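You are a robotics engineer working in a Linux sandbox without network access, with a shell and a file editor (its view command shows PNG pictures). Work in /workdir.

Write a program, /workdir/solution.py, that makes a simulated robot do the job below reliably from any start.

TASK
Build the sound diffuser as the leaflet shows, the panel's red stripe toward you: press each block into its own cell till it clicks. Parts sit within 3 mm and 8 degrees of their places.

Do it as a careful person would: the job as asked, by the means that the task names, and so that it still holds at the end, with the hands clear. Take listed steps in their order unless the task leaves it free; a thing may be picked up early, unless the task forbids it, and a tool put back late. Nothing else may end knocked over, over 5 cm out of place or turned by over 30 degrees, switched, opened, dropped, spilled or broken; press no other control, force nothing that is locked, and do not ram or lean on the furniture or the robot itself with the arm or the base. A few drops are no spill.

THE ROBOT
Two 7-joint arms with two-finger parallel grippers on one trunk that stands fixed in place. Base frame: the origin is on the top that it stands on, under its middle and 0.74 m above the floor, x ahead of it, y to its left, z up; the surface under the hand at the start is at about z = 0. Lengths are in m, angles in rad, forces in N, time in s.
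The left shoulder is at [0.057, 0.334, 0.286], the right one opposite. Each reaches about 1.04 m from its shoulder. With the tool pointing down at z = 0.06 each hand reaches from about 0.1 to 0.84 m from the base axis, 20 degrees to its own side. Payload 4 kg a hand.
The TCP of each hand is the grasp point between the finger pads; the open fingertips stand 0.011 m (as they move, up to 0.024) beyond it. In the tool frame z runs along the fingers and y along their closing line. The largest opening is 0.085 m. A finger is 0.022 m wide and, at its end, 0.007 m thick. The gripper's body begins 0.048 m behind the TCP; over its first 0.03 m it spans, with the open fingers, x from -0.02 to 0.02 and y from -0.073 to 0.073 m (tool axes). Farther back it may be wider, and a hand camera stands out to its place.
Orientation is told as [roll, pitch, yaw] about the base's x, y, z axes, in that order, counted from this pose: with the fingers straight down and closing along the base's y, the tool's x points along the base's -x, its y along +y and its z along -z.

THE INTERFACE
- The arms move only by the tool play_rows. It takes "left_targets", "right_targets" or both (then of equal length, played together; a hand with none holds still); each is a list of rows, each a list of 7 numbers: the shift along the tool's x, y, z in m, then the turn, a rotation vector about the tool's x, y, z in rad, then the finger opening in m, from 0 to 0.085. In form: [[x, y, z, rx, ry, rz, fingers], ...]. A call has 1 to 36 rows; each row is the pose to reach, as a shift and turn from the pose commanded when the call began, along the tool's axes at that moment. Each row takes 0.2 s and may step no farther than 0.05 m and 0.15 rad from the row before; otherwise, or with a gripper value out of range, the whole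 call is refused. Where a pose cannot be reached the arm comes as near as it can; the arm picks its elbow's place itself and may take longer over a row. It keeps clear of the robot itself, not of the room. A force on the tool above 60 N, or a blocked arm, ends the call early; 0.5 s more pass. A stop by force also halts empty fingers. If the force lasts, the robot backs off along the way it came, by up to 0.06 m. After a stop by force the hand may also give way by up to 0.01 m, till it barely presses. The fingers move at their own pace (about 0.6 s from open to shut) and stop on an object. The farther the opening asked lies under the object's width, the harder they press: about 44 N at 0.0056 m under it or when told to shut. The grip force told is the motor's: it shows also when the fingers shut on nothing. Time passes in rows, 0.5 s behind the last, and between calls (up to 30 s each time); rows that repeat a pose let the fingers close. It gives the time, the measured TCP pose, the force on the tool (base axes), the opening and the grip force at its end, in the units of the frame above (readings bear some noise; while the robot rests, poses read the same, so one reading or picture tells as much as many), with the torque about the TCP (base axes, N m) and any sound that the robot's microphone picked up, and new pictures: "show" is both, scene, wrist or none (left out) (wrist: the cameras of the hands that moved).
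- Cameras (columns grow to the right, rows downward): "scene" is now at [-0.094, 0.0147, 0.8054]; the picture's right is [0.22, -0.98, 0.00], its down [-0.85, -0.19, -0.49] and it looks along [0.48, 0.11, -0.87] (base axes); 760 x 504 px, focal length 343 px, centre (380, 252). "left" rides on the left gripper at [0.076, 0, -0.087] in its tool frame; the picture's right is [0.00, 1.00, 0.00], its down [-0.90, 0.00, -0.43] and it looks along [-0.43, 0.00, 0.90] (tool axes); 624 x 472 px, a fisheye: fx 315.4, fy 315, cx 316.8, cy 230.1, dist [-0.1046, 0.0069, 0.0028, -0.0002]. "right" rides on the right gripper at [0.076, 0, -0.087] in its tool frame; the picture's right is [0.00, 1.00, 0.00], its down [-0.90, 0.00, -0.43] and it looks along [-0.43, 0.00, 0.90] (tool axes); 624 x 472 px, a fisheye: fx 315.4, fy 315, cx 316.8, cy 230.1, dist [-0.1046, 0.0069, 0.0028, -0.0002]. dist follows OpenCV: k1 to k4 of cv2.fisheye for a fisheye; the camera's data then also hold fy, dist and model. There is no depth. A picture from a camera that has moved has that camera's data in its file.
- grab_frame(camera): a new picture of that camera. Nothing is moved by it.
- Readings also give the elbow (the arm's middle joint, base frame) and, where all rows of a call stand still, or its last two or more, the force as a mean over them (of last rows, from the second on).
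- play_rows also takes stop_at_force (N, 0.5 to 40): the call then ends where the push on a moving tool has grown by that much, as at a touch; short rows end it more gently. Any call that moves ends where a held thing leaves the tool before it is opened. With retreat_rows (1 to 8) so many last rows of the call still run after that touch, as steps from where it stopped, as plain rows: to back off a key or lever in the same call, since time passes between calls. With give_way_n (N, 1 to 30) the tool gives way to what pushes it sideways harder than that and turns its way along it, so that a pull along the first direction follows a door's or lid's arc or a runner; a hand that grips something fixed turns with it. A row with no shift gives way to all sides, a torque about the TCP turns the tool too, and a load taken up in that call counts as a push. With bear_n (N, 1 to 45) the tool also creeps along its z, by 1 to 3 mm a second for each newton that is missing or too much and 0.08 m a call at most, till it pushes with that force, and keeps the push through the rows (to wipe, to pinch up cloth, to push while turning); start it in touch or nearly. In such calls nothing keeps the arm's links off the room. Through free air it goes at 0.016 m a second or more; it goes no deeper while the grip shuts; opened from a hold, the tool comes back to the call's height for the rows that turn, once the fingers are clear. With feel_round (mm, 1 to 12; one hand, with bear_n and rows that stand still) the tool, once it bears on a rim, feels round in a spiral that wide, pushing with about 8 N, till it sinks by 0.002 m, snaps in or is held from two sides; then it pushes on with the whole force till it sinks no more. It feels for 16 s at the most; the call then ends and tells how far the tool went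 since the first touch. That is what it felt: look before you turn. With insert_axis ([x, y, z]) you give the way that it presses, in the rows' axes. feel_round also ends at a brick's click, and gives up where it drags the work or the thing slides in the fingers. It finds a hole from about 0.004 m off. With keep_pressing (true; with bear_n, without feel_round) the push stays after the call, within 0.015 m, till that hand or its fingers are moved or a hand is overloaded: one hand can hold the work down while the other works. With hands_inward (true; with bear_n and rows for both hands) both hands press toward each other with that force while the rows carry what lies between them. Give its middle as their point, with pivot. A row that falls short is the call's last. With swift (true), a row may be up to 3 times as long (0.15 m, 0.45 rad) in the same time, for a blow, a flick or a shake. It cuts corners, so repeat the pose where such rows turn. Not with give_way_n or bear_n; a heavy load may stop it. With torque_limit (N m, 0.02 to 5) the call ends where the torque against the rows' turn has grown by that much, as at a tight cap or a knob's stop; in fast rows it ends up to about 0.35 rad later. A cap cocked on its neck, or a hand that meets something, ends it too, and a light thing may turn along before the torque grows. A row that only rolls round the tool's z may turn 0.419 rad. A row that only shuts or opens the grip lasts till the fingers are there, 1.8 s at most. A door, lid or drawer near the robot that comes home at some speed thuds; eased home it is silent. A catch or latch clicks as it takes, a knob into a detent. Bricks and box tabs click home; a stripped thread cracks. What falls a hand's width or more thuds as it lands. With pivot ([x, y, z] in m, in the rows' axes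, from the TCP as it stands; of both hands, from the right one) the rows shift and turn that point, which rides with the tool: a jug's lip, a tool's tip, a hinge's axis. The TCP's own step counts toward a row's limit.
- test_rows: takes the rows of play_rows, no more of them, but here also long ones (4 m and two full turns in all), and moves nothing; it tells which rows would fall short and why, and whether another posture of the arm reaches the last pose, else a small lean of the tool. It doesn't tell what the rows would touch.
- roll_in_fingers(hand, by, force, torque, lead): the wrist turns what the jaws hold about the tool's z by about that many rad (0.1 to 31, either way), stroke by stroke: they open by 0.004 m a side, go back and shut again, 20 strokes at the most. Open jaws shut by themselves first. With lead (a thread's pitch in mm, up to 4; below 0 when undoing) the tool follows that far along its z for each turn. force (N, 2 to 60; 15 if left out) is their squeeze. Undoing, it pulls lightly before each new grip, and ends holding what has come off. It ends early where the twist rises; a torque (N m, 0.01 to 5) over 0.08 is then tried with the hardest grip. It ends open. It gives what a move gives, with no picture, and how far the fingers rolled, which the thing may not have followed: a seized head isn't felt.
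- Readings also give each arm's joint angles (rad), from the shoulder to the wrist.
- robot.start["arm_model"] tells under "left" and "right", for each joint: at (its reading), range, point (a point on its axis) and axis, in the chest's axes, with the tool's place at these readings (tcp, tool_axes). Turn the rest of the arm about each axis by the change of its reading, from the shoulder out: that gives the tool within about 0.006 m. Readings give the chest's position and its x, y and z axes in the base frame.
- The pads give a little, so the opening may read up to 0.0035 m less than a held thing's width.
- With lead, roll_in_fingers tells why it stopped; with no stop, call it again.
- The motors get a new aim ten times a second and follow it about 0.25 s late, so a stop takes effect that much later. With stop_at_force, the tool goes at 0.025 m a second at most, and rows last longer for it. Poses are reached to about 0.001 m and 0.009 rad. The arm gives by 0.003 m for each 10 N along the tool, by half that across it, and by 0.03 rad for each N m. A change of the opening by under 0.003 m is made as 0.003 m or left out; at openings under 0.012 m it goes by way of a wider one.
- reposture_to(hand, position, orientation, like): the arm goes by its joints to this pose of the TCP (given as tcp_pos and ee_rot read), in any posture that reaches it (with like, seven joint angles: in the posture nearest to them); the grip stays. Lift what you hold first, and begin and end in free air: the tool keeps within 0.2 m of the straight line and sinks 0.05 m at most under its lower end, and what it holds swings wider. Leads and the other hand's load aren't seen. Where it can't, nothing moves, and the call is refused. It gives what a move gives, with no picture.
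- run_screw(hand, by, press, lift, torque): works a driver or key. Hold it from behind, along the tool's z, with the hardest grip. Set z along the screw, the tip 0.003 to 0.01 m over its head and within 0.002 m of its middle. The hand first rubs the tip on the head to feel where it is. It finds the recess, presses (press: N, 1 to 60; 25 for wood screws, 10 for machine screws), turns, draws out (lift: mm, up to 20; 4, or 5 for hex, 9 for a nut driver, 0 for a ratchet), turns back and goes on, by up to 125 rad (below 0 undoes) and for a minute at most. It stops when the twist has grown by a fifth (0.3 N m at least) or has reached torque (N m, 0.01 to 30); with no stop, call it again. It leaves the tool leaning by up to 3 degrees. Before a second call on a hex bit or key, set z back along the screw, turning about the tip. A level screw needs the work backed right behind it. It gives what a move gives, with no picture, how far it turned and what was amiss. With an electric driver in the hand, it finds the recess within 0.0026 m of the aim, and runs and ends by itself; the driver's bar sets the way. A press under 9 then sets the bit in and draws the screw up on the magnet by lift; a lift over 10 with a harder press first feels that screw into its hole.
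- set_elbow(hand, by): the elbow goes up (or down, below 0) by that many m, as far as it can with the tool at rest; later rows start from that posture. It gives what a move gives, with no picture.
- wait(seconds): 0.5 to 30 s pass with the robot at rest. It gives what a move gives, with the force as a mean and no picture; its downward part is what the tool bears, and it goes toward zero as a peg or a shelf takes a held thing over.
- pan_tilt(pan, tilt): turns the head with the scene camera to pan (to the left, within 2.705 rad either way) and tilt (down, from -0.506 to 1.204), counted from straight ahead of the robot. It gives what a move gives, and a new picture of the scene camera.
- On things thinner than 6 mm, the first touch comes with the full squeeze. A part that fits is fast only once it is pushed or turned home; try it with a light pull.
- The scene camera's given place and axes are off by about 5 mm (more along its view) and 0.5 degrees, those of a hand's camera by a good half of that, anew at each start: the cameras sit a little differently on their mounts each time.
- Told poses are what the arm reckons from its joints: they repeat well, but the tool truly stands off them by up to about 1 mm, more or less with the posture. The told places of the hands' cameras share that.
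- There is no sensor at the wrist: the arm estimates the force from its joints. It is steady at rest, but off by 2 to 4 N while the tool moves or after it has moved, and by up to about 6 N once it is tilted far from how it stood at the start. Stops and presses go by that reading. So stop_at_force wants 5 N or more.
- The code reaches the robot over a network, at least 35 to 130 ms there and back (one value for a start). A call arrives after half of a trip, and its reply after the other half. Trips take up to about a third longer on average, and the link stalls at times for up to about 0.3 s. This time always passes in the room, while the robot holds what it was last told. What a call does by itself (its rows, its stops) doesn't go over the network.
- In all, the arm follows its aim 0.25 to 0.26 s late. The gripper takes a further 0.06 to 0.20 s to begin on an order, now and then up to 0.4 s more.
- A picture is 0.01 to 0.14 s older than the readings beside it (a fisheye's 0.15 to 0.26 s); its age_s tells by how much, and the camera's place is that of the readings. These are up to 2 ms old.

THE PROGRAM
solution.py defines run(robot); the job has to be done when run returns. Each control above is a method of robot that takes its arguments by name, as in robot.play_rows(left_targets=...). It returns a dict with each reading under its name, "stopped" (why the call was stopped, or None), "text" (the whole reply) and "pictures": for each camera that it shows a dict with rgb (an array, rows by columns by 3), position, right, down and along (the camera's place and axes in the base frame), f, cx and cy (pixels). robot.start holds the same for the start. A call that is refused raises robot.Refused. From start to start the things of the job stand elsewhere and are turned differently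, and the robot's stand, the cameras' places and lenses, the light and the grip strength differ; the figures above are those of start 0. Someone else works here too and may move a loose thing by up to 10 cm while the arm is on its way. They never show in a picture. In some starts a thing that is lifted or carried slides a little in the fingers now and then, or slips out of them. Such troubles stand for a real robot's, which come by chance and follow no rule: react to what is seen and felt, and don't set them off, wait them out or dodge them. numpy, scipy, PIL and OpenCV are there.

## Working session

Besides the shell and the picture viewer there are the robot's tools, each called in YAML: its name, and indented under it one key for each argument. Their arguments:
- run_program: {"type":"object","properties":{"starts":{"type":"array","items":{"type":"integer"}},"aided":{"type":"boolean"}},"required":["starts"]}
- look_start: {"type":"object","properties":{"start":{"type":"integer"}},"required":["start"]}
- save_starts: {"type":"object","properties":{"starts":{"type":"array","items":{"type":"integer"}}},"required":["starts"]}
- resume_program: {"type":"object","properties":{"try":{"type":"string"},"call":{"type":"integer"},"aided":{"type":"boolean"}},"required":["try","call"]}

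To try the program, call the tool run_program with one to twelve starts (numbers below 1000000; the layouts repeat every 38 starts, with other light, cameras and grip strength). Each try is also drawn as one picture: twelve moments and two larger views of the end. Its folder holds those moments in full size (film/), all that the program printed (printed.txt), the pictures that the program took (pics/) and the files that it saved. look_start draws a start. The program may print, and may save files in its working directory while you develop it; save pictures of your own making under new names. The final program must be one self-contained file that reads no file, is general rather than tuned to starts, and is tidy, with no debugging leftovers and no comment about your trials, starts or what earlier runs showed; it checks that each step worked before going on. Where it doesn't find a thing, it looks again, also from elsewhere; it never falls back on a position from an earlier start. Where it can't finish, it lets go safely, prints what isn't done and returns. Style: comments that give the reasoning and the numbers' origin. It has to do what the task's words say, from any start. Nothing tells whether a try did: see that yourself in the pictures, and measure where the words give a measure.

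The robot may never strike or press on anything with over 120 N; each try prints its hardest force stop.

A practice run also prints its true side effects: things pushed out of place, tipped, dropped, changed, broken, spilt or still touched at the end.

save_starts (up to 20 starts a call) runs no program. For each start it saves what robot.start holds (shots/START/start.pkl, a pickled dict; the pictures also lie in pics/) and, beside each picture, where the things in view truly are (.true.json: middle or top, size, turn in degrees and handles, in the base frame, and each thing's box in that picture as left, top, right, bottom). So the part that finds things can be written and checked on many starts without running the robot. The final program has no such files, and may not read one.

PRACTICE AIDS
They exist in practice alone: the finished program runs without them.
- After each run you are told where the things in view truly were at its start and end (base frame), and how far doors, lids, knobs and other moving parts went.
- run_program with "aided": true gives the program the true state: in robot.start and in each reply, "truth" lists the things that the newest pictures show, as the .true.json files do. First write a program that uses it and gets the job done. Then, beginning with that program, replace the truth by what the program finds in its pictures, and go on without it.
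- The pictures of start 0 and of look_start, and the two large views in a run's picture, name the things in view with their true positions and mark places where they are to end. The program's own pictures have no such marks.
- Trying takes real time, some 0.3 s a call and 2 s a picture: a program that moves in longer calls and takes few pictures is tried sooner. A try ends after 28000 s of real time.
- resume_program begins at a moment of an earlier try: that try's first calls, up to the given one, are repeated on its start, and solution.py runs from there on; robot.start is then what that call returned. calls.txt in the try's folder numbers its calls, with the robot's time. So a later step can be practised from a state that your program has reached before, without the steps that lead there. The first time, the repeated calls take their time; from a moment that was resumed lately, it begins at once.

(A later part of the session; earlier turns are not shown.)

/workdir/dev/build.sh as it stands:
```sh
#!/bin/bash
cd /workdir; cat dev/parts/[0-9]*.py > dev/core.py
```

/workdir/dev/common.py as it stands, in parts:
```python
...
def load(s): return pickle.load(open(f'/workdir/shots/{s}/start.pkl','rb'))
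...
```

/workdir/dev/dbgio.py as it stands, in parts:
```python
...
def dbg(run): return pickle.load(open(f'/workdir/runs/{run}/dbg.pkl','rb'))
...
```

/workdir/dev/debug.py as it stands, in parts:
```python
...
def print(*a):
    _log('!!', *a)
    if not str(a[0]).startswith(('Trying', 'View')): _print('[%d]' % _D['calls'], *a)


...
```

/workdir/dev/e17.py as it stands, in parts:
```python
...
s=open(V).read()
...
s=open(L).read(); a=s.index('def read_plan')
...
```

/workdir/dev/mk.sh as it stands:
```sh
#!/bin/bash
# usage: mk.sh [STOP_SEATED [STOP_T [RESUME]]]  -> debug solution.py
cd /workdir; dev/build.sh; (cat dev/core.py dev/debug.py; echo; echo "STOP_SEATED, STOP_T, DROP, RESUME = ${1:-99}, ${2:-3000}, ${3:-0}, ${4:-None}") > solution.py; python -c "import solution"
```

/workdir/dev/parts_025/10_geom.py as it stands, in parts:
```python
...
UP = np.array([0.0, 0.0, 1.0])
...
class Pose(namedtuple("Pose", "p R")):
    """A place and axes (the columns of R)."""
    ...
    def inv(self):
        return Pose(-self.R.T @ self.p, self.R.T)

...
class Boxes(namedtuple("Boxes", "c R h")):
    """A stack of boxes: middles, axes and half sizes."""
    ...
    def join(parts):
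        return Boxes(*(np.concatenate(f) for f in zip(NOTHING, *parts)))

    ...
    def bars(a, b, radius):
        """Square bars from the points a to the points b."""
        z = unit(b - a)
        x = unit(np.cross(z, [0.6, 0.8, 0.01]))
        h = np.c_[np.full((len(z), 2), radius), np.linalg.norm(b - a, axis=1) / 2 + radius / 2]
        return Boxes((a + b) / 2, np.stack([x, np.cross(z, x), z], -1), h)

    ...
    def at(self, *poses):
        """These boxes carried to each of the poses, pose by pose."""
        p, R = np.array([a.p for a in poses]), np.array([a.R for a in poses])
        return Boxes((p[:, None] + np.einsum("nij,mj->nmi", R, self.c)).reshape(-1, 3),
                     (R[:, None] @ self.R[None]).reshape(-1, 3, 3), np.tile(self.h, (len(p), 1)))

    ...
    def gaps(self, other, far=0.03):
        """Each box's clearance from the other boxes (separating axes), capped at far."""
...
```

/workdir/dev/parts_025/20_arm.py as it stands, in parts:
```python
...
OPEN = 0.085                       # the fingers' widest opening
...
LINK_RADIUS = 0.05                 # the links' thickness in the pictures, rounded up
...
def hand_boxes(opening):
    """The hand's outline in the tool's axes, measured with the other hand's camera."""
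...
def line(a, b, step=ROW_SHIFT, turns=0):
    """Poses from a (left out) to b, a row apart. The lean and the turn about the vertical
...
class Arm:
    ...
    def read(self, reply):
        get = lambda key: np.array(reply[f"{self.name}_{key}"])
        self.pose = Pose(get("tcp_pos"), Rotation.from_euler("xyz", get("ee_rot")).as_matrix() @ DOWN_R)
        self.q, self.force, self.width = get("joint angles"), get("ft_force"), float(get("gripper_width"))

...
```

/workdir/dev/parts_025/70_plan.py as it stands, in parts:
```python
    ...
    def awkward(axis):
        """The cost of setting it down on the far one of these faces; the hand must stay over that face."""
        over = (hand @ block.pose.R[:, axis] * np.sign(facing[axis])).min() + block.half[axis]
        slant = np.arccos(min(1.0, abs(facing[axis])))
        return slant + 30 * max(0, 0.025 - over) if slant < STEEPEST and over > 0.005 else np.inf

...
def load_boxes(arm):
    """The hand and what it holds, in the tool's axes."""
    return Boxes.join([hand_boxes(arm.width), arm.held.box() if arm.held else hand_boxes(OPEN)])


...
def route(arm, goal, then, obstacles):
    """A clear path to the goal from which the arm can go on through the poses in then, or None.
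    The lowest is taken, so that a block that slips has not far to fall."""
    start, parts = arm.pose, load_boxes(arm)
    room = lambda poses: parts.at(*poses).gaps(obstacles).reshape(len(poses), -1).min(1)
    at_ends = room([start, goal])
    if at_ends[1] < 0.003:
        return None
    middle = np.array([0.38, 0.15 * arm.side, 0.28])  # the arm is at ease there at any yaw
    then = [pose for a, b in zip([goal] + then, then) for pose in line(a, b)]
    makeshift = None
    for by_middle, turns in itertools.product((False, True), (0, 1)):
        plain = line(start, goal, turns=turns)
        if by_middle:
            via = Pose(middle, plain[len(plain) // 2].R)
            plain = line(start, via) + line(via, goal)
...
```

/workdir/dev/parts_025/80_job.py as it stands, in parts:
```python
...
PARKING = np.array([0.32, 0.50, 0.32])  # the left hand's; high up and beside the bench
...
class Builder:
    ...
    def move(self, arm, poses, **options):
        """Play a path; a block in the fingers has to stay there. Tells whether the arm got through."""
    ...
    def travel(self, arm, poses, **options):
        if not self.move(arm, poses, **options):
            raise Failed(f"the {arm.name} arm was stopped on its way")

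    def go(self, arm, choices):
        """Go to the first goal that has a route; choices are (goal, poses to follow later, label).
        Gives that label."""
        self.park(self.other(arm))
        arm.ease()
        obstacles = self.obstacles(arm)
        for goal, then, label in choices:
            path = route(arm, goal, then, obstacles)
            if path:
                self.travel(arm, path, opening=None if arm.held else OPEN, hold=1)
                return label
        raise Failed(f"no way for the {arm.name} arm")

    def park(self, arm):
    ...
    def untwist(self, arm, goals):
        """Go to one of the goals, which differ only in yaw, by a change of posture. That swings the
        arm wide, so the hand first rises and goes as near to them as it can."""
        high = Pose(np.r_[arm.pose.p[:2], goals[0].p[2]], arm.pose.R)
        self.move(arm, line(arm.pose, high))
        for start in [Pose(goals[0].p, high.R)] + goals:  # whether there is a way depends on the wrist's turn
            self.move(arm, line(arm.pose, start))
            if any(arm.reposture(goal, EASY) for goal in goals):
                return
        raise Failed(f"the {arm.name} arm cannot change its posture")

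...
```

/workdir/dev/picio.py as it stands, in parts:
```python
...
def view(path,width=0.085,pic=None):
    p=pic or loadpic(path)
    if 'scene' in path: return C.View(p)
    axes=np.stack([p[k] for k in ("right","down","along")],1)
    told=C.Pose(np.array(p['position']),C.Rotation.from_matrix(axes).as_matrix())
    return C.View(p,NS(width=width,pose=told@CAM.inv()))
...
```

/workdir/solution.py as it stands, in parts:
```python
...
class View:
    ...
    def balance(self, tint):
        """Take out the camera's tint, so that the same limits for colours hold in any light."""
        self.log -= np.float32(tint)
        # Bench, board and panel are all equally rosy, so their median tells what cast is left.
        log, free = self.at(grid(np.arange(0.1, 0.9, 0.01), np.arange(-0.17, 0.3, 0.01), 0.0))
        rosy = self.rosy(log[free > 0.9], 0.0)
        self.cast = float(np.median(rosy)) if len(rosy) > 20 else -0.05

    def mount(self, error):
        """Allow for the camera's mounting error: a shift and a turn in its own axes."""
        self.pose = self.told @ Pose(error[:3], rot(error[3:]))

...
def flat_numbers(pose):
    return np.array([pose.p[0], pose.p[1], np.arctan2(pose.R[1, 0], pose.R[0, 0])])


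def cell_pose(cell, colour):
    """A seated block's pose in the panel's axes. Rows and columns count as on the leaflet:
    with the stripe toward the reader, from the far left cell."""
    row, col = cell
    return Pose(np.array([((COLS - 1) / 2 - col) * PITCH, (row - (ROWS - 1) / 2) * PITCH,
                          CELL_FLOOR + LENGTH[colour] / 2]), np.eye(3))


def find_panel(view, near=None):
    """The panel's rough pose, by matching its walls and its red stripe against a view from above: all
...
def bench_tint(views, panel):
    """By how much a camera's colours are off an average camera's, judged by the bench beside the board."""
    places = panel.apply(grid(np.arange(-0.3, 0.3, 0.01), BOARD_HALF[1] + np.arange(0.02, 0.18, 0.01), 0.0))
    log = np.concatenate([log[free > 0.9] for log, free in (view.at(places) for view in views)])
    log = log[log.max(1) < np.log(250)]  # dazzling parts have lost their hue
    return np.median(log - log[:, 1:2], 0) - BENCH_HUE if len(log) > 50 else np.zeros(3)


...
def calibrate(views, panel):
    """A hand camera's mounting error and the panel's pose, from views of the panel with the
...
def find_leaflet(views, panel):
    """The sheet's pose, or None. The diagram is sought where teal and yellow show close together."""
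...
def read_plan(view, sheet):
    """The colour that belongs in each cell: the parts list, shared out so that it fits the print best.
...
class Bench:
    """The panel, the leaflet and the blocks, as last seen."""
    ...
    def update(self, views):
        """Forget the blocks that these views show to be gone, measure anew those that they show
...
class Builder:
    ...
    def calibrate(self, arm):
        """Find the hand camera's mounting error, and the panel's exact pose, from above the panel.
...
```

```bash
cd /workdir; cp dev/core_025.py solution.py; cat dev/parts/30_view.py | sed -n 1,275p
```

```text
# ---------------------------------------------------------------- pictures
BENCH_HUE = np.array([0.01, 0.0, -0.09])  # the bench's colours against its green, in an average light and camera


def ramp(x, zero, one):
    """Evidence from -1 to 1 that is 0 at x = zero and 1 at x = one."""
    return np.clip((x - zero) / (one - zero), -1, 1)


def lookup(image, uv):
    """The image's values at pixel places of any shape; 0 outside it."""
    flat = uv.reshape(-1, 2).astype(np.float32)
    padded = np.vstack([flat, np.zeros((-len(flat) % 256, 2), np.float32)]).reshape(-1, 256, 2)
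    out = cv2.remap(image, padded, None, cv2.INTER_LINEAR)
    return out.reshape((-1,) + image.shape[2:])[:len(flat)].reshape(uv.shape[:-1] + image.shape[2:])


def fill_hull(mask, uv, value):
    hull = cv2.convexHull(np.clip(uv.reshape(-1, 2), -2000, 2000).astype(np.float32))
    cv2.fillConvexPoly(mask, np.round(hull * 4).astype(np.int32), value, shift=2)


def grid(xs, ys, z):
    x, y = np.meshgrid(xs, ys)
    return np.stack([x, y, np.full_like(x, z)], -1)


class View:
    """A picture with its camera. Colours are logarithms, so shade only shifts them."""

    def __init__(self, picture, arm=None, arms=NOTHING):
        """arm: the one that carries the camera. arms: boxes round the rest of both arms."""
        self.arms = arms
        self.lens = {k: v for k, v in picture.items() if k != "rgb"}
        axes = np.stack([picture[k] for k in ("right", "down", "along")], 1)
        self.told = Pose(np.array(picture["position"], float), Rotation.from_matrix(axes).as_matrix())
        self.log = np.log(cv2.GaussianBlur(picture["rgb"].astype(np.float32), (0, 0), 0.6) + 4)
        self.mount(np.zeros(6))
        # free: 1 where the room shows, 0.5 on the pads, 0 on the rest of the hand and off the lens.
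        self.free = np.ones(self.log.shape[:2], np.float32)
        if arm is not None:
            lens, (rows, cols) = self.lens, self.free.shape
            pixels = grid(np.arange(1.0, cols, 3), np.arange(1.0, rows, 3), 0.0)[..., :2]
            bent = (pixels - [lens["cx"], lens["cy"]]) / [lens["f"], lens["fy"]]
            rays = cv2.fisheye.undistortPoints(bent, np.eye(3), np.array(lens["dist"], float)).reshape(-1, 2)
            rays = self.told.apply(np.c_[rays, np.ones(len(rays))])
            hand = hand_boxes(arm.width).at(arm.pose)
            pads, rest = (hand.pick(part).hide(self.told.p, rays).reshape(bent.shape[:2]) for part in (PADS, PALM))
            rest |= np.linalg.norm(bent, axis=-1) > 0.95  # the fisheye's black rim
            self.free = cv2.erode(cv2.resize(np.float32((1 - 0.5 * pads) * ~rest), (cols, rows)), np.ones((5, 5)))
        self.balance(np.zeros(3))

    def balance(self, tint):
        """Take out the camera's tint, so that the same limits for colours hold in any light."""
        self.log -= np.float32(tint)
        # Bench, board and panel are all equally rosy, so their median tells what cast is left.
        log, free = self.at(grid(np.arange(0.1, 0.9, 0.01), np.arange(-0.17, 0.3, 0.01), 0.0))
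        rosy = self.rosy(log[free > 0.9], 0.0)
        self.cast = float(np.median(rosy)) if len(rosy) > 20 else -0.05

    def mount(self, error):
        """Allow for the camera's mounting error: a shift and a turn in its own axes."""
        self.pose = self.told @ Pose(error[:3], rot(error[3:]))

    def project(self, points):
        d = (points - self.pose.p) @ self.pose.R
        lens = self.lens
        if lens.get("model") == "fisheye":
            r = np.hypot(d[..., 0], d[..., 1]) + 1e-12
            theta = np.minimum(np.arctan2(r, d[..., 2]), 1.7)
            scale = theta * np.polyval(np.r_[np.array(lens["dist"])[::-1], 1.0], theta ** 2) / r
        else:
            scale = 1 / np.maximum(d[..., 2], 1e-3)
        return d[..., :2] * scale[..., None] * [lens["f"], lens.get("fy", lens["f"])] + [lens["cx"], lens["cy"]]

    def at(self, points):
        """The colours seen toward these points, and how free the sight is."""
        uv = self.project(points)
        return lookup(self.log, uv), lookup(self.free, uv)

    def shows(self, box):
        """What part of the box is in the picture and not behind the hand."""
        return float(np.mean(lookup(self.free, self.project(box.corners() * 0.9 + box.c * 0.1)) > 0.9))

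    def dazzled(self, block):
        """What part of the ground round the block is so overexposed that the block would not show against it."""
        if block.colour != "white":
            return 0.0
        ring = rot(np.outer(np.arange(16) * np.pi / 8, UP)) @ [SIDE, 0, 0]
        return float(np.mean(self.at(block.pose.p + ring)[0][:, 1] > np.log(240)))

    def rosy(self, log, cast=None):
        """Red and blue against green, weighted so that neither sun nor sky light changes it:
        0 on bench, board and panel, 0.04 on white, 0.22 on brown, -0.35 on yellow blocks."""
        return log[..., 0] - 1.74 * log[..., 1] + 0.74 * log[..., 2] - (self.cast if cast is None else cast)

    def looks(self, colour, log, pixel=None, free=None):
        """Evidence (-1 to 1) that these colours belong to a block of that colour. The limits lie
        midway between the measured colours. White is hardly rosier than the bench, so in an
        image (with pixel m per pixel) it also counts where it is brighter than all round it."""
        red, blue, rosy = log[..., 0] - log[..., 1], log[..., 2] - log[..., 1], self.rosy(log)
        if colour == "teal":
            return ramp(red, -0.17, -0.27)
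        if colour == "yellow":
            return np.minimum(ramp(rosy, -0.11, -0.17), ramp(blue, -0.30, -0.40))
        if colour == "brown":
            return np.minimum.reduce([ramp(rosy, 0.11, 0.16), ramp(red, 0.15, 0.23), ramp(red, 0.85, 0.75)])
        plain = np.minimum.reduce([ramp(np.abs(rosy - 0.03), 0.12, 0.08),
                                   ramp(red, -0.17, -0.10), ramp(red, 0.28, 0.22)])
        pale = np.minimum(plain, ramp(blue, -0.23, -0.17))
        if pixel is None:
            return pale
        # In this mix of green and blue, bench and board are equally bright and white is 0.18 brighter.
        light = cv2.GaussianBlur(log[..., 1] + 2 * log[..., 2], (0, 0), 0.001 / pixel) / 3
        known = cv2.erode(np.uint8((free > 0.9) & (plain > 0)), np.ones((5, 5))) > 0
        window = np.ones((int(0.065 / pixel) | 1,) * 2, np.uint8)  # wider than a white block looks
        lowest = cv2.erode(np.where(known, light, 9), window)
        bright = light - cv2.dilate(np.where(lowest < 9, lowest, 0), window)
        rosy = cv2.GaussianBlur(rosy, (0, 0), 0.0015 / pixel)
        return np.minimum(pale, ramp(bright + 2 * np.clip(rosy, 0, 0.045), 0.125, 0.185))


# ---------------------------------------------------------------- the panel
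# The panel's own axes: origin on the bench under its middle, y toward the red stripe, z up.
STRIPE_Y = PANEL_HALF[1] - RIM / 2 + 0.001


def flat_pose(x, y, yaw):
    return Pose(np.array([x, y, 0.0]), rot(UP * yaw))


def flat_numbers(pose):
    return np.array([pose.p[0], pose.p[1], np.arctan2(pose.R[1, 0], pose.R[0, 0])])


def cell_pose(cell, colour):
    """A seated block's pose in the panel's axes. Rows and columns count as on the leaflet:
    with the stripe toward the reader, from the far left cell."""
    row, col = cell
    return Pose(np.array([((COLS - 1) / 2 - col) * PITCH, (row - (ROWS - 1) / 2) * PITCH,
                          CELL_FLOOR + LENGTH[colour] / 2]), np.eye(3))


def find_panel(view, near=None):
    """The panel's rough pose, by matching its walls and its red stripe against a view from above: all
    over the bench and any way round, or finely near a given pose. None if unseen. Both are thin lines
    that are told by their surroundings alone, so the colour of the light does not matter."""
    if near is None:
        pixel, middle, half, yaws = 0.002, np.array([0.45, 0.0]), 0.42, np.arange(0, 2 * np.pi, 0.04)
    else:  # the head camera's error puts it off by up to 2 cm
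        pixel, middle, half, yaws = 0.001, near.p[:2], 0.18, flat_numbers(near)[2] + np.arange(-0.08, 0.081, 0.01)
    steps = np.arange(-half, half, pixel)
    log, free = view.at(grid(middle[0] + steps, middle[1] + steps, PANEL_TOP))
    # The walls' tops are 0.1 or more brighter than what is round them, and the stripe 0.3 or more rosier.
    lighter = log[..., 1] - cv2.GaussianBlur(log[..., 1], (0, 0), 0.004 / pixel)
    rosier = cv2.morphologyEx(view.rosy(log), cv2.MORPH_TOPHAT, np.ones((int(0.016 / pixel) | 1,) * 2))
    image = np.float32(np.dstack([ramp(lighter, 0.0, 0.1), ramp(rosier, 0.0, 0.3)]) * (free > 0.9)[..., None])
    steps_in = np.arange(-0.148, 0.148, pixel)
    best = (0.0, None)
    for yaw in yaws:
        xy = (grid(steps_in, steps_in, 0.0) @ rot(UP * yaw))[..., :2]
        off_wall = np.abs((xy / PITCH + np.array([COLS, ROWS]) / 2 + 0.5) % 1 - 0.5).min(-1) * PITCH
        walls = (np.abs(xy) < PANEL_HALF - RIM - 0.003).all(-1) & (off_wall < WALL / 2)
        stripe = (np.abs(xy - [0, STRIPE_Y]) < STRIPE_HALF).all(-1)
        template = np.float32(np.dstack([walls / walls.sum(), stripe / stripe.sum()]))
        _, score, _, at = cv2.minMaxLoc(cv2.matchTemplate(image, template, cv2.TM_CCORR))
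        if score > best[0]:
            best = (score, flat_pose(*(middle + steps[list(at)] - steps_in[0]), yaw))
    return best[1] if best[0] > 1.2 else None  # each scores up to 1, and both have to show


def bench_tint(views, panel):
    """By how much a camera's colours are off an average camera's, judged by the bench beside the board."""
    places = panel.apply(grid(np.arange(-0.3, 0.3, 0.01), BOARD_HALF[1] + np.arange(0.02, 0.18, 0.01), 0.0))
    log = np.concatenate([log[free > 0.9] for log, free in (view.at(places) for view in views)])
    log = log[log.max(1) < np.log(250)]  # dazzling parts have lost their hue
    return np.median(log - log[:, 1:2], 0) - BENCH_HUE if len(log) > 50 else np.zeros(3)


def panel_marks():
    """Lines on the panel's top that can be measured: each cell's sides and the stripe's. For
    each its middle, the way across it, its half length and its kind."""
    marks = []
    for axis, (n, m) in enumerate(((COLS, ROWS), (ROWS, COLS))):
        across, along = np.eye(3)[axis], np.eye(3)[1 - axis]
        for i, j in itertools.product(range(n + 1), range(m)):
            side = (i == n) - (i == 0)
            middle = across * ((i - n / 2) * PITCH - side * WALL / 2) + along * (j - (m - 1) / 2) * PITCH
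            marks.append((middle, across * (side or 1), 0.011, "rim" if side else "wall"))
        for side in (-1, 1):
            marks.append((np.array([0, STRIPE_Y, 0]) + across * side * STRIPE_HALF[axis], -side * across,
                          0.6 * STRIPE_HALF[1 - axis], "stripe"))
    middle, across, length, kind = (np.array(f) for f in zip(*marks))
    return middle + UP * PANEL_TOP, across, length, kind


def measure_marks(view, panel, cover=None):
    """Where the marks show in this view: their middles and ways across in the panel's axes,
    and the unit rays (camera's axes) along which they were seen. cover: boxes that may hide them."""
    middle, across, length, kind = panel_marks()
    step, offsets = 0.0002, np.arange(-30, 31)  # 6 mm to either side
    along = np.cross(UP, across)[:, None] * length[:, None, None] * np.linspace(-1, 1, 9)[:, None]
    points = panel.apply((middle[:, None] + along)[:, None] + (across[:, None] * offsets[:, None] * step)[:, :, None])
    log, free = view.at(points)
    seen = free.min((1, 2)) > 0.9
    if cover is not None and len(cover.c):
        ends = points[:, 10:-10:20, ::4]
        seen &= ~cover.hide(view.pose.p, ends.reshape(-1, 3)).reshape(len(ends), -1).any(1)
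    light, rosy = log[..., 1].mean(2), view.rosy(log).mean(2)
    ahead = lambda profile, n: profile[:, 12 + n:len(offsets) - 12 + n]
    # A wall's top is a bright line; the rim is brighter than the cell, the stripe rosier than the rim.
    response = np.where((kind == "wall")[:, None],
                        np.sqrt(np.clip(ahead(light, 0) - ahead(light, -9), 0, None)
                                * np.clip(ahead(light, 0) - ahead(light, 9), 0, None)),
                        np.where((kind == "rim")[:, None], ahead(light, 3) - ahead(light, -3),
                                 ahead(rosy, 3) - ahead(rosy, -3)))
    peak = response.argmax(1)
    seen &= (response.max(1) > 0.05) & (peak > 0) & (peak < response.shape[1] - 1)
    found = panel.apply(middle + across * (offsets[12 + peak] * step)[:, None])
    return middle[seen], across[seen], unit(found[seen] - view.pose.p) @ view.pose.R


def mark_errors(camera, panel, marks):
    """By how many mm the measured marks miss the panel's lines, across them."""
    middle, across, rays = marks
    eye = panel.inv() @ camera
    rays = rays @ eye.R.T
    hit = eye.p + rays * ((PANEL_TOP - eye.p[2]) / rays[:, 2])[:, None]
    return ((hit - middle) * across).sum(1) * 1000


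def fit_panel(view, panel, cover=None, spread=(0.002, 0.002, 0.01)):
    """The panel's pose as this view shows it, starting from one that is good to the spread."""
    start = flat_numbers(panel)
    for _ in range(2):
        marks = measure_marks(view, panel, cover)
        if len(marks[0]) < 4:  # too few for three unknowns
            break
        # A mark is good to about 0.4 mm; the robust loss drops those that have caught another line.
        fit = least_squares(lambda x: np.r_[mark_errors(view.pose, flat_pose(*(start + x * spread)), marks), 0.3 * x],
                            np.zeros(3), loss="cauchy", f_scale=0.4)
        panel = flat_pose(*(start + fit.x * spread))
    return panel


def calibrate(views, panel):
    """A hand camera's mounting error and the panel's pose, from views of the panel with the
    wrist turned differently: the error turns with the wrist and the panel does not. Gives both
    and the median miss in mm."""
    spread = np.array([0.003] * 3 + [0.006] * 3 + [0.01, 0.01, 0.05])  # the told errors; a rough panel
    start = np.r_[np.zeros(6), flat_numbers(panel)]
    seen_at = [find_panel(view, panel) or panel for view in views]
    x = np.zeros(9)
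    for _ in range(3):
        marks = [measure_marks(view, fit_panel(view, pose)) for view, pose in zip(views, seen_at)]

        def errors(x):
            e = start + x * spread
            error, pose = Pose(e[:3], rot(e[3:6])), flat_pose(*e[6:])
            return np.concatenate([mark_errors(v.told @ error, pose, m) for v, m in zip(views, marks)] + [0.4 * x])

        x = least_squares(errors, least_squares(errors, x).x, loss="cauchy", f_scale=0.5).x
        e = start + x * spread
        seen_at = [flat_pose(*e[6:])] * len(views)
        for view in views:
            view.mount(e[:6])
    misses = np.abs(errors(x)[:-9])
    return e[:6], seen_at[0], float(np.median(misses)) if len(misses) > 20 * len(views) else np.inf
```

```bash
cd /workdir; ls runs/025_start93/pics | grep png | head -24 | tr '\n' ' '; cat dev/t_noway.py | head -40; ls runs/023_start1081; python - <<'E'
import pickle
d=pickle.load(open('/workdir/runs/023_start1081/dbg.pkl','rb'))
k=sorted(d['states'])[3]; s=d['states'][k]
print({a:b for a,b in s.items() if a not in('loose',)})
E
```

```text
000_left.png 000_right.png 000_scene.png 009_scene.png 010_scene.png 013_left.png 015_left.png 019_left.png 022_left.png 024_left.png 027_left.png 030_left.png 036_right.png 038_right.png 042_right.png 046_right.png 050_right.png 052_right.png 055_right.png 062_right.png 076_left.png 084_left.png 095_right.png 102_right.png from dbgio import *
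import sys
run,c=sys.argv[1],int(sys.argv[2]); m=next(m for m in metas(run) if m['call']==c)
b=mkbuilder(m['state'],int(run.split('start')[1])); arm=b.arms[m['arm']=='right']; o=b.obstacles(arm)
print(arm.q,arm.pose.p*1e3,arm.pose.R[:,2],arm.held.pose,arm.held.heading,load_boxes(arm).at(arm.pose).gaps(o).min())
P=list(set_down_poses(arm,b.bench,o,[])); print(len(P),[int(bool(route(arm,p.shifted(UP*LIFT),[p,backed(p)],o))) for p in P])
calls.txt
dbg.pkl
film
film.png
log.txt
pics
printed.txt
solution.py
{'panel': (array([ 0.4205523 , -0.00991429,  0.        ]), array([[ 0.99999837, -0.00180647,  0.        ],
       [ 0.00180647,  0.99999837,  0.        ],
       [ 0.        ,  0.        ,  1.        ]])), 'sheet': (array([ 0.66330399, -0.23258195,  0.05973256]), array([[-1.00000000e+00, -4.24896284e-06,  7.61136103e-06],
       [ 8.71702369e-06, -4.87432752e-01,  8.73160531e-01],
       [ 0.00000000e+00,  8.73160531e-01,  4.87432752e-01]])), 'seated': {(2, 4): 'white', (2, 0): 'white'}, 'plan': {(0, 0): 'yellow', (0, 1): 'brown', (0, 2): 'white', (0, 3): 'teal', (1, 0): 'brown', (1, 1): 'white', (1, 3): 'yellow', (1, 4): 'teal', (2, 0): 'white', (2, 1): 'teal', (2, 2): 'yellow', (2, 3): 'brown', (2, 4): 'white', (3, 0): 'teal', (3, 2): 'brown', (3, 3): 'white', (3, 4): 'yellow'}, 'surveys': 1, 'parked': ['right'], 'vain': [], 'arms': [{'pose': (array([0.4626, 0.2011, 0.1344]), array([[ 0.96456053,  0.00306496,  0.26384388],
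       [ 0.00346535, -0.99999344, -0.00105211],
       [ 0.26383893,  0.00192913, -0.96456482]])), 'q': array([-0.389,  0.654, -1.122,  2.079,  1.105,  0.831, -1.396]), 'width': 0.0852, 'opening': 0.085, 'err': array([ 0.00279627, -0.00087721,  0.00040641,  0.00555214, -0.00148542,
       -0.00519862]), 'tint': array([-0.02888371,  0.        ,  0.03198632]), 'held': None}, {'pose': (array([ 0.32  , -0.4999,  0.3198]), array([[ 9.89992497e-01,  1.41119373e-01,  4.23359389e-04],
       [ 1.41120008e-01, -9.89988042e-01, -2.96997303e-03],
       [-2.71050543e-20,  2.99999550e-03, -9.99995500e-01]])), 'q': array([-1.758,  0.541, -1.777,  1.78 ,  0.534,  1.494,  0.044]), 'width': 0.0849, 'opening': 0.085, 'err': array([-0.00064983,  0.00016318, -0.00241802,  0.00282792, -0.00160963,
        0.00212286]), 'tint': array([-0.02608777,  0.        ,  0.02420148]), 'held': None}]}
```

```bash
cd /workdir; python - <<'E'
import re
p='dev/parts/70_plan.py'; s=open(p).read()
old='''    start, parts = arm.pose, load_boxes(arm)
    room = lambda poses: parts.at(*poses).gaps(obstacles).reshape(len(poses), -1).min(1)
'''
new='''    start, parts = arm.pose, load_boxes(arm)
    # The hand has to go round the arm's own shoulder, or the arm stops short of it.
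    in_the_way = Boxes.join([obstacles, Boxes.bars(arm.shoulder[None], arm.shoulder[None] + UP * 0.1, LINK_RADIUS)])
    room = lambda poses: parts.at(*poses).gaps(in_the_way).reshape(len(poses), -1).min(1)
'''
assert old in s; open(p,'w').write(s.replace(old,new))
p='dev/parts/80_job.py'; s=open(p).read()
old='''        if path:
            self.travel(arm, path, opening=OPEN)
        if not path or arm.awkward(arm.q):
            self.untwist(arm, goals)
'''
new='''        if not path or not self.move(arm, path, opening=OPEN) or arm.awkward(arm.q):
            self.untwist(arm, goals)
'''
assert old in s; s=s.replace(old,new)
old='''        arm wide, so the hand first rises and goes as near to them as it can."""
        high = Pose(np.r_[arm.pose.p[:2], goals[0].p[2]], arm.pose.R)
        self.move(arm, line(arm.pose, high))
'''
new='''        arm wide, so the hand first rises, comes out ahead of the shoulder and goes as near to them as it can."""
        high = Pose(np.r_[arm.pose.p[:2], PARKING[2]], arm.pose.R)
        self.move(arm, line(arm.pose, high))
        if high.p[0] < PARKING[0]:
            self.move(arm, line(arm.pose, Pose(np.r_[PARKING[0], high.p[1:]], high.R)))
'''
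assert old in s; s=s.replace(old,new)
open(p,'w').write(s)
E
dev/build.sh; cat dev/dbgio.py; cat > dev/t_sh.py <<'E'
import sys, glob, json, numpy as np, core as C, picio
np.set_printoptions(precision=3,suppress=True,linewidth=160)
out=[]
for run in sorted(glob.glob('/workdir/runs/02[45]_*')+glob.glob('/workdir/runs/01[6-9]_*')):
    for j in sorted(glob.glob(run+'/pics/*.json')):
        if 'scene' in j or 'true' in j: continue
        d=json.load(open(j)); axes=np.stack([d[k] for k in ("right","down","along")],1)
        pose=C.Pose(np.array(d['position']),C.Rotation.from_matrix(axes).as_matrix())@picio.CAM.inv()
        sh=np.array([[0.061,0.335*(1 if 'left' in j else -1),0.286]])
        g=C.hand_boxes(0.085).at(pose).gaps(C.Boxes.bars(sh,sh+C.UP*0.1,0.05),0.2).min()
        out.append((g,j[14:],pose.p))
out.sort(key=lambda e:e[0]); print(len(out))
seen=set()
for g,j,p in out[:80]:
    key=(j.split('/')[0],tuple(p.round(2)))
    if key not in seen: seen.add(key); print(round(g,3),j,p)
E
cd dev; python t_sh.py | head -30
```

```text
from core import *
import pickle
np.set_printoptions(precision=1,suppress=True,linewidth=170)
class FA:
    def __init__(s,d): s.pose=Pose(*d['pose']); s.width=d['width']
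def metas(run): return pickle.load(open(f'/workdir/runs/{run}/dbg.pkl','rb'))['meta']
def armof(m): return m['state']['arms'][m['arm']=='right']
def rgb(m): return cv2.imdecode(m['jpg'],1)
def mkview(m,err=None):
    a=armof(m); held=[Block(a['held'][0],Pose(*a['held'][1])).box(.006).at(Pose(*a['pose']))] if a['held'] else []
    v=View(dict(m['lens'],rgb=rgb(m)),FA(a),Boxes.join(held)); e=a['err'] if err is None else err
    if e is not None: v.mount(e)
    if a.get('tint') is not None: v.balance(a['tint'])
    return v
def mkbench(m):
    st=m['state']; b=Bench(Pose(*st['panel'])); b.sheet=st['sheet'] and Pose(*st['sheet']); b.seated=dict(st['seated'])
    for c,p,f in st['loose']: b.loose.append(Block(c,Pose(*p))); k=b.loose[-1]; k.seen_from,k.heading,k.sure=f if isinstance(f,tuple) else (f,0,2)
    return b
def draw(view,blocks,k=1,col=(255,0,255),im=None):
    if im is None:
        im=np.clip(np.exp(view.log)-4,0,255).astype(np.uint8)[...,::-1].copy(); im=cv2.resize(im,None,fx=k,fy=k,interpolation=cv2.INTER_CUBIC)
    for b in blocks:
        c=b.box().corners()[0]
        for e in EDGES:
            P=c[e[0]]+(c[e[1]]-c[e[0]])*np.linspace(0,1,5)[:,None]
            if ((P-view.pose.p)@view.pose.R[:,2]).min()<0.02: continue
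            cv2.polylines(im,[np.round(((view.project(P)+.5)*k-.5)*16).astype(np.int32)],False,col,1,cv2.LINE_AA,4)
    return im
def crop(im,uv,r,k=1):
    return cv2.getRectSubPix(im,(int(2*r*k),int(2*r*k)),(float((uv[0]+.5)*k),float((uv[1]+.5)*k)))
def sheet(ims,n,labels=None):
    ims=[i.copy() for i in ims]
    for i,l in zip(ims,labels or []): cv2.putText(i,str(l),(3,14),0,.45,(0,255,255),1)
    while len(ims)%n: ims.append(np.zeros_like(ims[0]))
    cv2.imwrite('/workdir/dev/v.jpg',np.vstack([np.hstack(ims[i:i+n]) for i in range(0,len(ims),n)]),[1,90])
class _R:
    class Refused(Exception): pass
def dbg(run): return pickle.load(open(f'/workdir/runs/{run}/dbg.pkl','rb'))
def mkbuilder(st,start):
    import common
    R=_R(); R.start=common.load(start%38); b=Builder(R); b.bench=mkbench(dict(state=st))
    b.plan,b.surveys,b.vain=st['plan'],st['surveys'],[Pose(*v) for v in st['vain']]
    b.parked={a for a in b.arms if a.name in st['parked']}
    for a,x in zip(b.arms,st['arms']):
        a.camera_error,a.opening,a.pose,a.q,a.width=x['err'],x['opening'],Pose(*x['pose']),x['q'],x['width']
        a.held=x['held'] and Block(x['held'][0],Pose(*x['held'][1]),*x['held'][2:])
    return b
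3043
0.02 025_start93/pics/630_left.json [0.037 0.219 0.321]
0.045 025_start93/pics/626_left.json [0.017 0.199 0.321]
0.055 016_start73/pics/812_left.json [0.22  0.307 0.098]
0.056 016_start71/pics/415_left.json [0.085 0.153 0.115]
0.057 017_start82/pics/702_right.json [ 0.087 -0.169  0.115]
0.061 016_start72/pics/617_right.json [ 0.205 -0.246  0.175]
0.07 025_start92/pics/584_right.json [ 0.077 -0.175  0.11 ]
0.071 024_start87/pics/316_left.json [0.089 0.176 0.098]
0.072 025_start92/pics/121_left.json [0.122 0.151 0.111]
0.073 017_start79/pics/250_left.json [0.199 0.181 0.105]
0.074 017_start82/pics/696_right.json [ 0.089 -0.118  0.145]
0.083 025_start90/pics/307_left.json [0.065 0.152 0.099]
0.084 016_start71/pics/697_right.json [ 0.201 -0.184  0.114]
0.084 025_start93/pics/624_left.json [0.004 0.185 0.174]
0.084 025_start92/pics/611_left.json [0.19  0.161 0.22 ]
0.084 024_start86/pics/568_left.json [0.191 0.161 0.221]
0.084 024_start83/pics/575_left.json [0.189 0.161 0.22 ]
0.085 024_start84/pics/804_left.json [0.188 0.16  0.22 ]
0.085 017_start81/pics/063_left.json [0.189 0.16  0.221]
0.086 025_start89/pics/507_left.json [0.191 0.16  0.219]
0.086 024_start87/pics/303_left.json [0.08  0.131 0.123]
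0.086 024_start88/pics/350_left.json [0.121 0.194 0.105]
0.088 016_start71/pics/691_right.json [ 0.243 -0.221  0.123]
0.09 024_start87/pics/563_right.json [ 0.106 -0.105  0.218]
0.09 016_start74/pics/480_left.json [0.205 0.258 0.103]
0.09 024_start86/pics/260_left.json [0.211 0.199 0.101]
0.091 017_start79/pics/243_left.json [0.246 0.254 0.086]
0.092 016_start76/pics/753_right.json [ 0.103 -0.099  0.216]
0.093 017_start78/pics/512_right.json [ 0.106 -0.099  0.216]
```

```bash
cd /workdir; python - <<'E'
p='dev/parts/70_plan.py'; s=open(p).read()
old=s[s.index("    # The hand has to go round the arm's own shoulder"):s.index("    room = lambda poses: parts.at(*poses).gaps(in_the_way)")]
new='''    # The hand has to go round the arm's own shoulder; the arm itself stops some 2 cm short of that.
    shoulder = Boxes.bars(arm.shoulder[None], arm.shoulder[None] + UP * 0.1, LINK_RADIUS + 0.02)
    in_the_way = Boxes.join([obstacles, shoulder])
'''
open(p,'w').write(s.replace(old,new))
E
dev/build.sh; cat > dev/t_state93.py <<'E'
import pickle, numpy as np, core as C, picio, os
np.set_printoptions(precision=3,suppress=True,linewidth=160)
D='/workdir/runs/025_start93/pics/'
V=lambda n: picio.view(D+n+'.png')
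panel=C.find_panel(V('010_scene')); cal={}; views=[]
for arm,ns,more in (('left',(13,15,19),(22,24,27,30)),('right',(36,38,42),(46,50,52))):
    vs=[V('%03d_%s'%(n,arm)) for n in ns]
    e,panel,miss=C.calibrate(vs,panel); t=C.bench_tint(vs,panel); cal[arm]=(e,t); print(arm,e*1e3,t,miss,C.flat_numbers(panel))
    ms=[V('%03d_%s'%(n,arm)) for n in more]
    for v in vs+ms: v.mount(e); v.balance(t)
    views+=vs+ms
sheet=C.find_leaflet(views,panel); plan=next(filter(None,(C.read_plan(v,sheet) for v in views)))
print(plan)
b=C.Bench(panel); b.sheet=sheet; b.update(views)
loose=[k for k in b.loose if k.colour=='brown']
b.seated={c:k for c,k in plan.items() if k in('white','yellow','teal')}
gone=min((c for c in b.seated if b.seated[c]=='teal'),key=lambda c:np.linalg.norm((panel@C.cell_pose(c,'teal')).p[:2]-[.379,-.074])); del b.seated[gone]
b.loose=loose
v=V('617_left'); v.mount(cal['left'][0]); v.balance(cal['left'][1]); b.update([v])
for k in b.loose: print(k.colour,k.pose.p,k.sure)
st=dict(panel=tuple(panel),sheet=tuple(sheet),seated=b.seated,loose=[(k.colour,tuple(k.pose),(k.seen_from,k.heading,k.sure)) for k in b.loose],plan=plan,surveys=1,parked=['right'],vain=[],
  arms=[dict(err=cal[a][0],tint=cal[a][1],opening=0.085) for a in('left','right')])
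model=pickle.load(open('/workdir/shots/93/start.pkl','rb'))['arm_model']
os.makedirs('/workdir/runs/x93',exist_ok=True)
pickle.dump(dict(states={c:st for c in (559,562,569,575)},model=model),open('/workdir/runs/x93/dbg.pkl','wb'))
E
cd dev; python t_state93.py; cd ..; dev/mk.sh 13 3000 0 "('x93',569)"; tail -1 solution.py
```

```text
left [ -1.878  -0.548   0.961  -8.964   1.723 -13.614] [ 0.065  0.    -0.057] 0.17013948393743672 [ 0.42  -0.01   0.018]
right [ 2.771 -0.228 -5.419 -6.909  3.248 -3.387] [ 0.047  0.    -0.078] 0.17689212869087534 [ 0.419 -0.011  0.001]
{(0, 0): 'yellow', (0, 1): 'brown', (0, 2): 'white', (0, 3): 'teal', (1, 0): 'brown', (1, 1): 'white', (1, 3): 'yellow', (1, 4): 'teal', (2, 0): 'white', (2, 1): 'teal', (2, 2): 'yellow', (2, 3): 'brown', (2, 4): 'white', (3, 0): 'teal', (3, 2): 'brown', (3, 3): 'white', (3, 4): 'yellow'}
brown [ 0.66  -0.068  0.028] 1.7260944764519213
brown [ 0.193 -0.137  0.03 ] 1.8559984474587012
brown [ 0.754 -0.081  0.028] 1.8951482616253155
brown [ 0.106 -0.102  0.062] 1.611777489880793
teal [0.093 0.215 0.019] 1.9125874464784145
STOP_SEATED, STOP_T, DROP, RESUME = 13, 3000, 0, ('x93',569)
```

resume_program:
  try: "025_start93"
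  call: 569
  aided: true

```text
start 93: the program crashed; ended at 1181 s after 0 calls; force stops 0; side effects: none; picture: runs/028_start93/film.png
truly, at the start (base frame, m): white diffuser block middle [0.135, 0.109, 0.024], turned -129.0 degrees; white diffuser block middle [0.116, -0.01, 0.024], turned 73.0 degrees; white diffuser block middle [0.171, 0.272, 0.015], turned 173.0 degrees; white diffuser block middle [0.517, 0.142, 0.021], turned 135.0 degrees; white diffuser block middle [0.765, 0.016, 0.024], turned 152.0 degrees; yellow diffuser block middle [0.615, 0.179, 0.019], turned 84.0 degrees; yellow diffuser block middle [0.173, 0.179, 0.019], turned -116.0 degrees; yellow diffuser block middle [0.245, 0.153, 0.024], turned 86.0 degrees; yellow diffuser block middle [0.702, 0.011, 0.028], turned 64.0 degrees; teal diffuser block middle [0.257, 0.064, 0.028], turned 169.0 degrees; teal diffuser block middle [0.719, 0.122, 0.028], turned 85.0 degrees; teal diffuser block middle [0.649, 0.107, 0.028], turned 83.0 degrees; teal diffuser block middle [0.597, -0.1, 0.049], turned -178.0 degrees; brown diffuser block middle [0.105, -0.1, 0.062], turned -180.0 degrees; brown diffuser block middle [0.194, -0.135, 0.028], turned -123.0 degrees; brown diffuser block middle [0.658, -0.071, 0.028], turned -69.0 degrees
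truly, at the end (base frame, m): white diffuser block middle [0.337, 0.01, 0.042], turned -90.0 degrees; white diffuser block middle [0.421, -0.074, 0.042], turned 91.0 degrees; white diffuser block middle [0.379, 0.052, 0.042], turned -180.0 degrees; white diffuser block middle [0.463, -0.032, 0.042], turned -180.0 degrees; yellow diffuser block middle [0.421, 0.01, 0.055], turned 91.0 degrees; yellow diffuser block middle [0.505, -0.074, 0.055], turned 90.0 degrees; yellow diffuser block middle [0.379, -0.032, 0.055], turned -89.0 degrees; yellow diffuser block middle [0.337, 0.052, 0.055], turned 91.0 degrees; teal diffuser block middle [0.042, 0.155, 0.019], turned -78.0 degrees; teal diffuser block middle [0.337, -0.032, 0.067], turned 91.0 degrees; teal diffuser block middle [0.505, 0.052, 0.067], turned 0.0 degrees; teal diffuser block middle [0.463, 0.01, 0.067], turned -180.0 degrees; brown diffuser block middle [0.105, -0.1, 0.062], turned -180.0 degrees; brown diffuser block middle [0.194, -0.135, 0.028], turned -123.0 degrees; brown diffuser block middle [0.658, -0.071, 0.028], turned -93.0 degrees; brown diffuser block middle [0.753, -0.079, 0.028], turned -19.0 degrees
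Traceback (most recent call last):
  File "solution.py", line 1986, in run
    global _rng; _rng = np.random.default_rng(int(robot.start['pictures']['scene']['rgb'].sum()))
                                                  ~~~~~~~~~~~~~~~~~~~~~~~^^^^^^^^^
KeyError: 'scene'
```

```bash
cd /workdir; sed -i "s/np.random.default_rng(int(robot.start\['pictures'\]\['scene'\]\['rgb'\].sum()))/np.random.default_rng(0 if RESUME else int(robot.start['pictures']['scene']['rgb'].sum()))/" dev/debug.py; dev/mk.sh 13 3000 0 "('x93',569)"; grep -n default_rng solution.py
```

```text
650:    random = np.random.default_rng(0)
1986:    global _rng; _rng = np.random.default_rng(0 if RESUME else int(robot.start['pictures']['scene']['rgb'].sum()))
```

resume_program:
  try: "025_start93"
  call: 569
  aided: true

```text
start 93: the program ran to its end; ended at 1323 s after 59 calls; force stops 0; side effects: none; picture: runs/029_start93/film.png
truly, at the start (base frame, m): white diffuser block middle [0.135, 0.109, 0.024], turned -129.0 degrees; white diffuser block middle [0.116, -0.01, 0.024], turned 73.0 degrees; white diffuser block middle [0.171, 0.272, 0.015], turned 173.0 degrees; white diffuser block middle [0.517, 0.142, 0.021], turned 135.0 degrees; white diffuser block middle [0.765, 0.016, 0.024], turned 152.0 degrees; yellow diffuser block middle [0.615, 0.179, 0.019], turned 84.0 degrees; yellow diffuser block middle [0.173, 0.179, 0.019], turned -116.0 degrees; yellow diffuser block middle [0.245, 0.153, 0.024], turned 86.0 degrees; yellow diffuser block middle [0.702, 0.011, 0.028], turned 64.0 degrees; teal diffuser block middle [0.257, 0.064, 0.028], turned 169.0 degrees; teal diffuser block middle [0.719, 0.122, 0.028], turned 85.0 degrees; teal diffuser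 block middle [0.649, 0.107, 0.028], turned 83.0 degrees; teal diffuser block middle [0.597, -0.1, 0.049], turned -178.0 degrees; brown diffuser block middle [0.105, -0.1, 0.062], turned -180.0 degrees; brown diffuser block middle [0.194, -0.135, 0.028], turned -123.0 degrees; brown diffuser block middle [0.658, -0.071, 0.028], turned -69.0 degrees
truly, at the end (base frame, m): white diffuser block middle [0.337, 0.01, 0.042], turned -90.0 degrees; white diffuser block middle [0.421, -0.074, 0.042], turned 91.0 degrees; white diffuser block middle [0.379, 0.052, 0.042], turned -180.0 degrees; white diffuser block middle [0.505, 0.01, 0.042], turned -179.0 degrees; white diffuser block middle [0.463, -0.032, 0.042], turned -180.0 degrees; yellow diffuser block middle [0.421, 0.01, 0.055], turned 91.0 degrees; yellow diffuser block middle [0.505, -0.074, 0.055], turned 90.0 degrees; yellow diffuser block middle [0.379, -0.032, 0.055], turned -89.0 degrees; yellow diffuser block middle [0.337, 0.052, 0.055], turned 91.0 degrees; teal diffuser block middle [0.379, -0.074, 0.067], turned -180.0 degrees; teal diffuser block middle [0.337, -0.032, 0.067], turned 91.0 degrees; teal diffuser block middle [0.505, 0.052, 0.067], turned 0.0 degrees; teal diffuser block middle [0.463, 0.01, 0.067], turned -180.0 degrees; brown diffuser block middle [0.105, -0.1, 0.062], turned -180.0 degrees; brown diffuser block middle [0.194, -0.135, 0.028], turned -122.0 degrees; brown diffuser block middle [0.658, -0.071, 0.028], turned -94.0 degrees
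[624] debug stop
[628] Not done. Blocks still to press in: {'brown': 4}
```

```bash
cd /workdir; cut -c1-200 runs/029_start93/log.txt; dev/mk.sh 13 3000 0 "('x93',575)"
```

```text
[569 0]   park left [ 0.2 -1.  -1.6  2.1 -0.3  1.3  1.3]
[573 1197]    reposture_to l  [320.5 500.1 319.7] F [ 2.4 -0.7  0.1] w 85.2 g 0  None
[573 1197] fetch teal [5, 4, 4, 4]
[575 1208] !! Trying again: the teal block is no longer there
[578 1211] fetch teal [5, 4, 4, 4]
[581 1220]  take left teal [ 41.2 154.   19. ] err [-0.8 -1.   0. ] h2 cost 10.9 sure 2.0 head -1.0 lean 45
[586 1230]   load  shift [-0.5  0.4  1. ] turn 0.1 err [-0.3 -0.7  0.2] w 37.9 head -1.0 tilt 90
[589 1242]   load  shift [-1.2 -0.4  1. ] turn 0.3 err [ 3.1 -1.   1.8] w 37.9 head -1.0 tilt 91
[591 1246]     l 7.0 [397.4 270.2  34.9] F [1.2 0.7 1.7] w 37.9 g 40  touch by as much as was asked; the commanded pose now lies o
[593 1249]  set down [400.  259.4  20.3] lying
[593 1249] fetch teal [5, 4, 4, 4]
[597 1259]  take left teal [394.8 261.2  19. ] err [-2.2  1.2  0. ] h1 cost 6.4 sure 1.8 head 1.0 lean 30
[602 1269]   load  shift [-0.1  1.1 -1.9] turn 0.1 err [-1.7 -0.3  1.8] w 37.9 head 2.7 tilt 90
[604 1274]   load  shift [1.  0.2 0.7] turn 0.2 err [-0.7  1.1  0.8] w 37.9 head 4.7 tilt 0
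[606 1278]     l 7.0 [457.4 216.4  44.1] F [4.2 1.8 0.5] w 37.9 g 40  touch by as much as was asked; the commanded pose now lies o
[608 1281]  set down [460.1 199.7  40.3] up
[608 1281] fetch teal [5, 4, 4, 4]
[612 1291]  take left teal [459.3 197.4  40. ] err [-0.7 -0.6  0. ] h0 cost 0.0 sure 2.0 head 4.7 lean 0
[618 1303]   load  shift [-0.7  1.4  0.5] turn 1.0 err [-1.2  0.3  0.6] w 37.9 head 5.4 tilt 1
[620 1309]     l 9.0 [378.8 -75.7 110.1] F [1.9 0.1 0.4] w 37.9 g 40  touch by as much as was asked; the commanded pose now lies o
[621 1311]     l 19.0 [379.3 -74.7 108.9] F [2.2 2.1 1.6] w 37.9 g 40 snap touch by as much as was asked; the commanded pose now lies o
[621 1311]   lowered True click True off seat [0.7 0.4 0.5] block at [377.1 -73.9  67. ]
[624 1314] !! debug stop
[626 1318]   park left [ 0.4  0.8 -1.1  1.2  0.7  1.6  0.1]
[628 1323] !! Not done. Blocks still to press in: {'brown': 4}
[628 1323] end; cpu 14 wall 283
```

resume_program:
  try: "025_start93"
  call: 575
  aided: true

```text
start 93: the program ran to its end; ended at 1279 s after 41 calls; force stops 0; side effects: none; picture: runs/030_start93/film.png
truly, at the start (base frame, m): white diffuser block middle [0.135, 0.109, 0.024], turned -129.0 degrees; white diffuser block middle [0.116, -0.01, 0.024], turned 73.0 degrees; white diffuser block middle [0.171, 0.272, 0.015], turned 173.0 degrees; white diffuser block middle [0.517, 0.142, 0.021], turned 135.0 degrees; white diffuser block middle [0.765, 0.016, 0.024], turned 152.0 degrees; yellow diffuser block middle [0.615, 0.179, 0.019], turned 84.0 degrees; yellow diffuser block middle [0.173, 0.179, 0.019], turned -116.0 degrees; yellow diffuser block middle [0.245, 0.153, 0.024], turned 86.0 degrees; yellow diffuser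 block middle [0.702, 0.011, 0.028], turned 64.0 degrees; teal diffuser block middle [0.257, 0.064, 0.028], turned 169.0 degrees; teal diffuser block middle [0.719, 0.122, 0.028], turned 85.0 degrees; teal diffuser block middle [0.649, 0.107, 0.028], turned 83.0 degrees; teal diffuser block middle [0.597, -0.1, 0.049], turned -178.0 degrees; brown diffuser block middle [0.105, -0.1, 0.062], turned -180.0 degrees; brown diffuser block middle [0.194, -0.135, 0.028], turned -123.0 degrees; brown diffuser block middle [0.658, -0.071, 0.028], turned -69.0 degrees
truly, at the end (base frame, m): white diffuser block middle [0.337, 0.01, 0.042], turned -90.0 degrees; white diffuser block middle [0.421, -0.074, 0.042], turned 91.0 degrees; white diffuser block middle [0.379, 0.052, 0.042], turned -180.0 degrees; white diffuser block middle [0.505, 0.01, 0.042], turned -179.0 degrees; white diffuser block middle [0.463, -0.032, 0.042], turned -180.0 degrees; yellow diffuser block middle [0.421, 0.01, 0.055], turned 91.0 degrees; yellow diffuser block middle [0.505, -0.074, 0.055], turned 90.0 degrees; yellow diffuser block middle [0.379, -0.032, 0.055], turned -89.0 degrees; yellow diffuser block middle [0.337, 0.052, 0.055], turned 91.0 degrees; teal diffuser block middle [0.379, -0.074, 0.067], turned 1.0 degrees; teal diffuser block middle [0.337, -0.032, 0.067], turned 91.0 degrees; teal diffuser block middle [0.505, 0.052, 0.067], turned 0.0 degrees; teal diffuser block middle [0.463, 0.01, 0.067], turned -180.0 degrees; brown diffuser block middle [0.105, -0.1, 0.062], turned -180.0 degrees; brown diffuser block middle [0.194, -0.135, 0.028], turned -122.0 degrees; brown diffuser block middle [0.658, -0.071, 0.028], turned -94.0 degrees
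[612] debug stop
[616] Not done. Blocks still to press in: {'brown': 4}
```

```bash
cd /workdir; cut -c1-170 runs/030_start93/log.txt | head -8; head -8 runs/030_start93/calls.txt; tail -45 runs/030_start93/calls.txt | head -9; dev/mk.sh 13 3000 0 "('x93',559)"
```

```text
[575 0]   park left [ 0.5 -0.8 -1.1  2.   0.   1.6  1.3]
[579 1198]    reposture_to l  [320.  500.7 319.4] F [ 1.7  0.8 -1.3] w 85.2 g 0  None
[579 1198] fetch teal [5, 4, 4, 4]
[586 1217]  take left teal [ 42.6 153.6  19. ] err [ 0.6 -1.4  0. ] h1 cost 7.0 sure 2.0 head 0.4 lean 60
[591 1228]   load  shift [0.5 0.6 0.1] turn 2.5 err [-0.1 -1.4  0.8] w 38.9 head 0.4 tilt 90
[593 1233]   load  shift [-1.5  1.4  0.3] turn 3.2 err [-2.4 -2.2 -0. ] w 38.9 head 0.4 tilt 2
[595 1239]     l 7.0 [209.7  -7.7  58.4] F [ 3.5 -1.6  0. ] w 38.9 g 40  touch by as much as was asked; the commanded pose now lies o
[597 1242]  set down [200.1  -0.3  49.2] up
1 3.5 s play_rows
2 4.2 s play_rows
3 5.0 s play_rows
4 11.7 s reposture_to
5 15.1 s play_rows
6 17.1 s set_elbow
7 18.4 s pan_tilt
8 18.5 s grab_frame
572 1184.4 s play_rows
573 1184.4 s grab_frame
574 1185.3 s play_rows
575 1185.4 s grab_frame
576 1188.2 s play_rows
577 1193.3 s play_rows
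578 1194.1 s play_rows
579 1197.9 s reposture_to
580 1208.5 s play_rows
```

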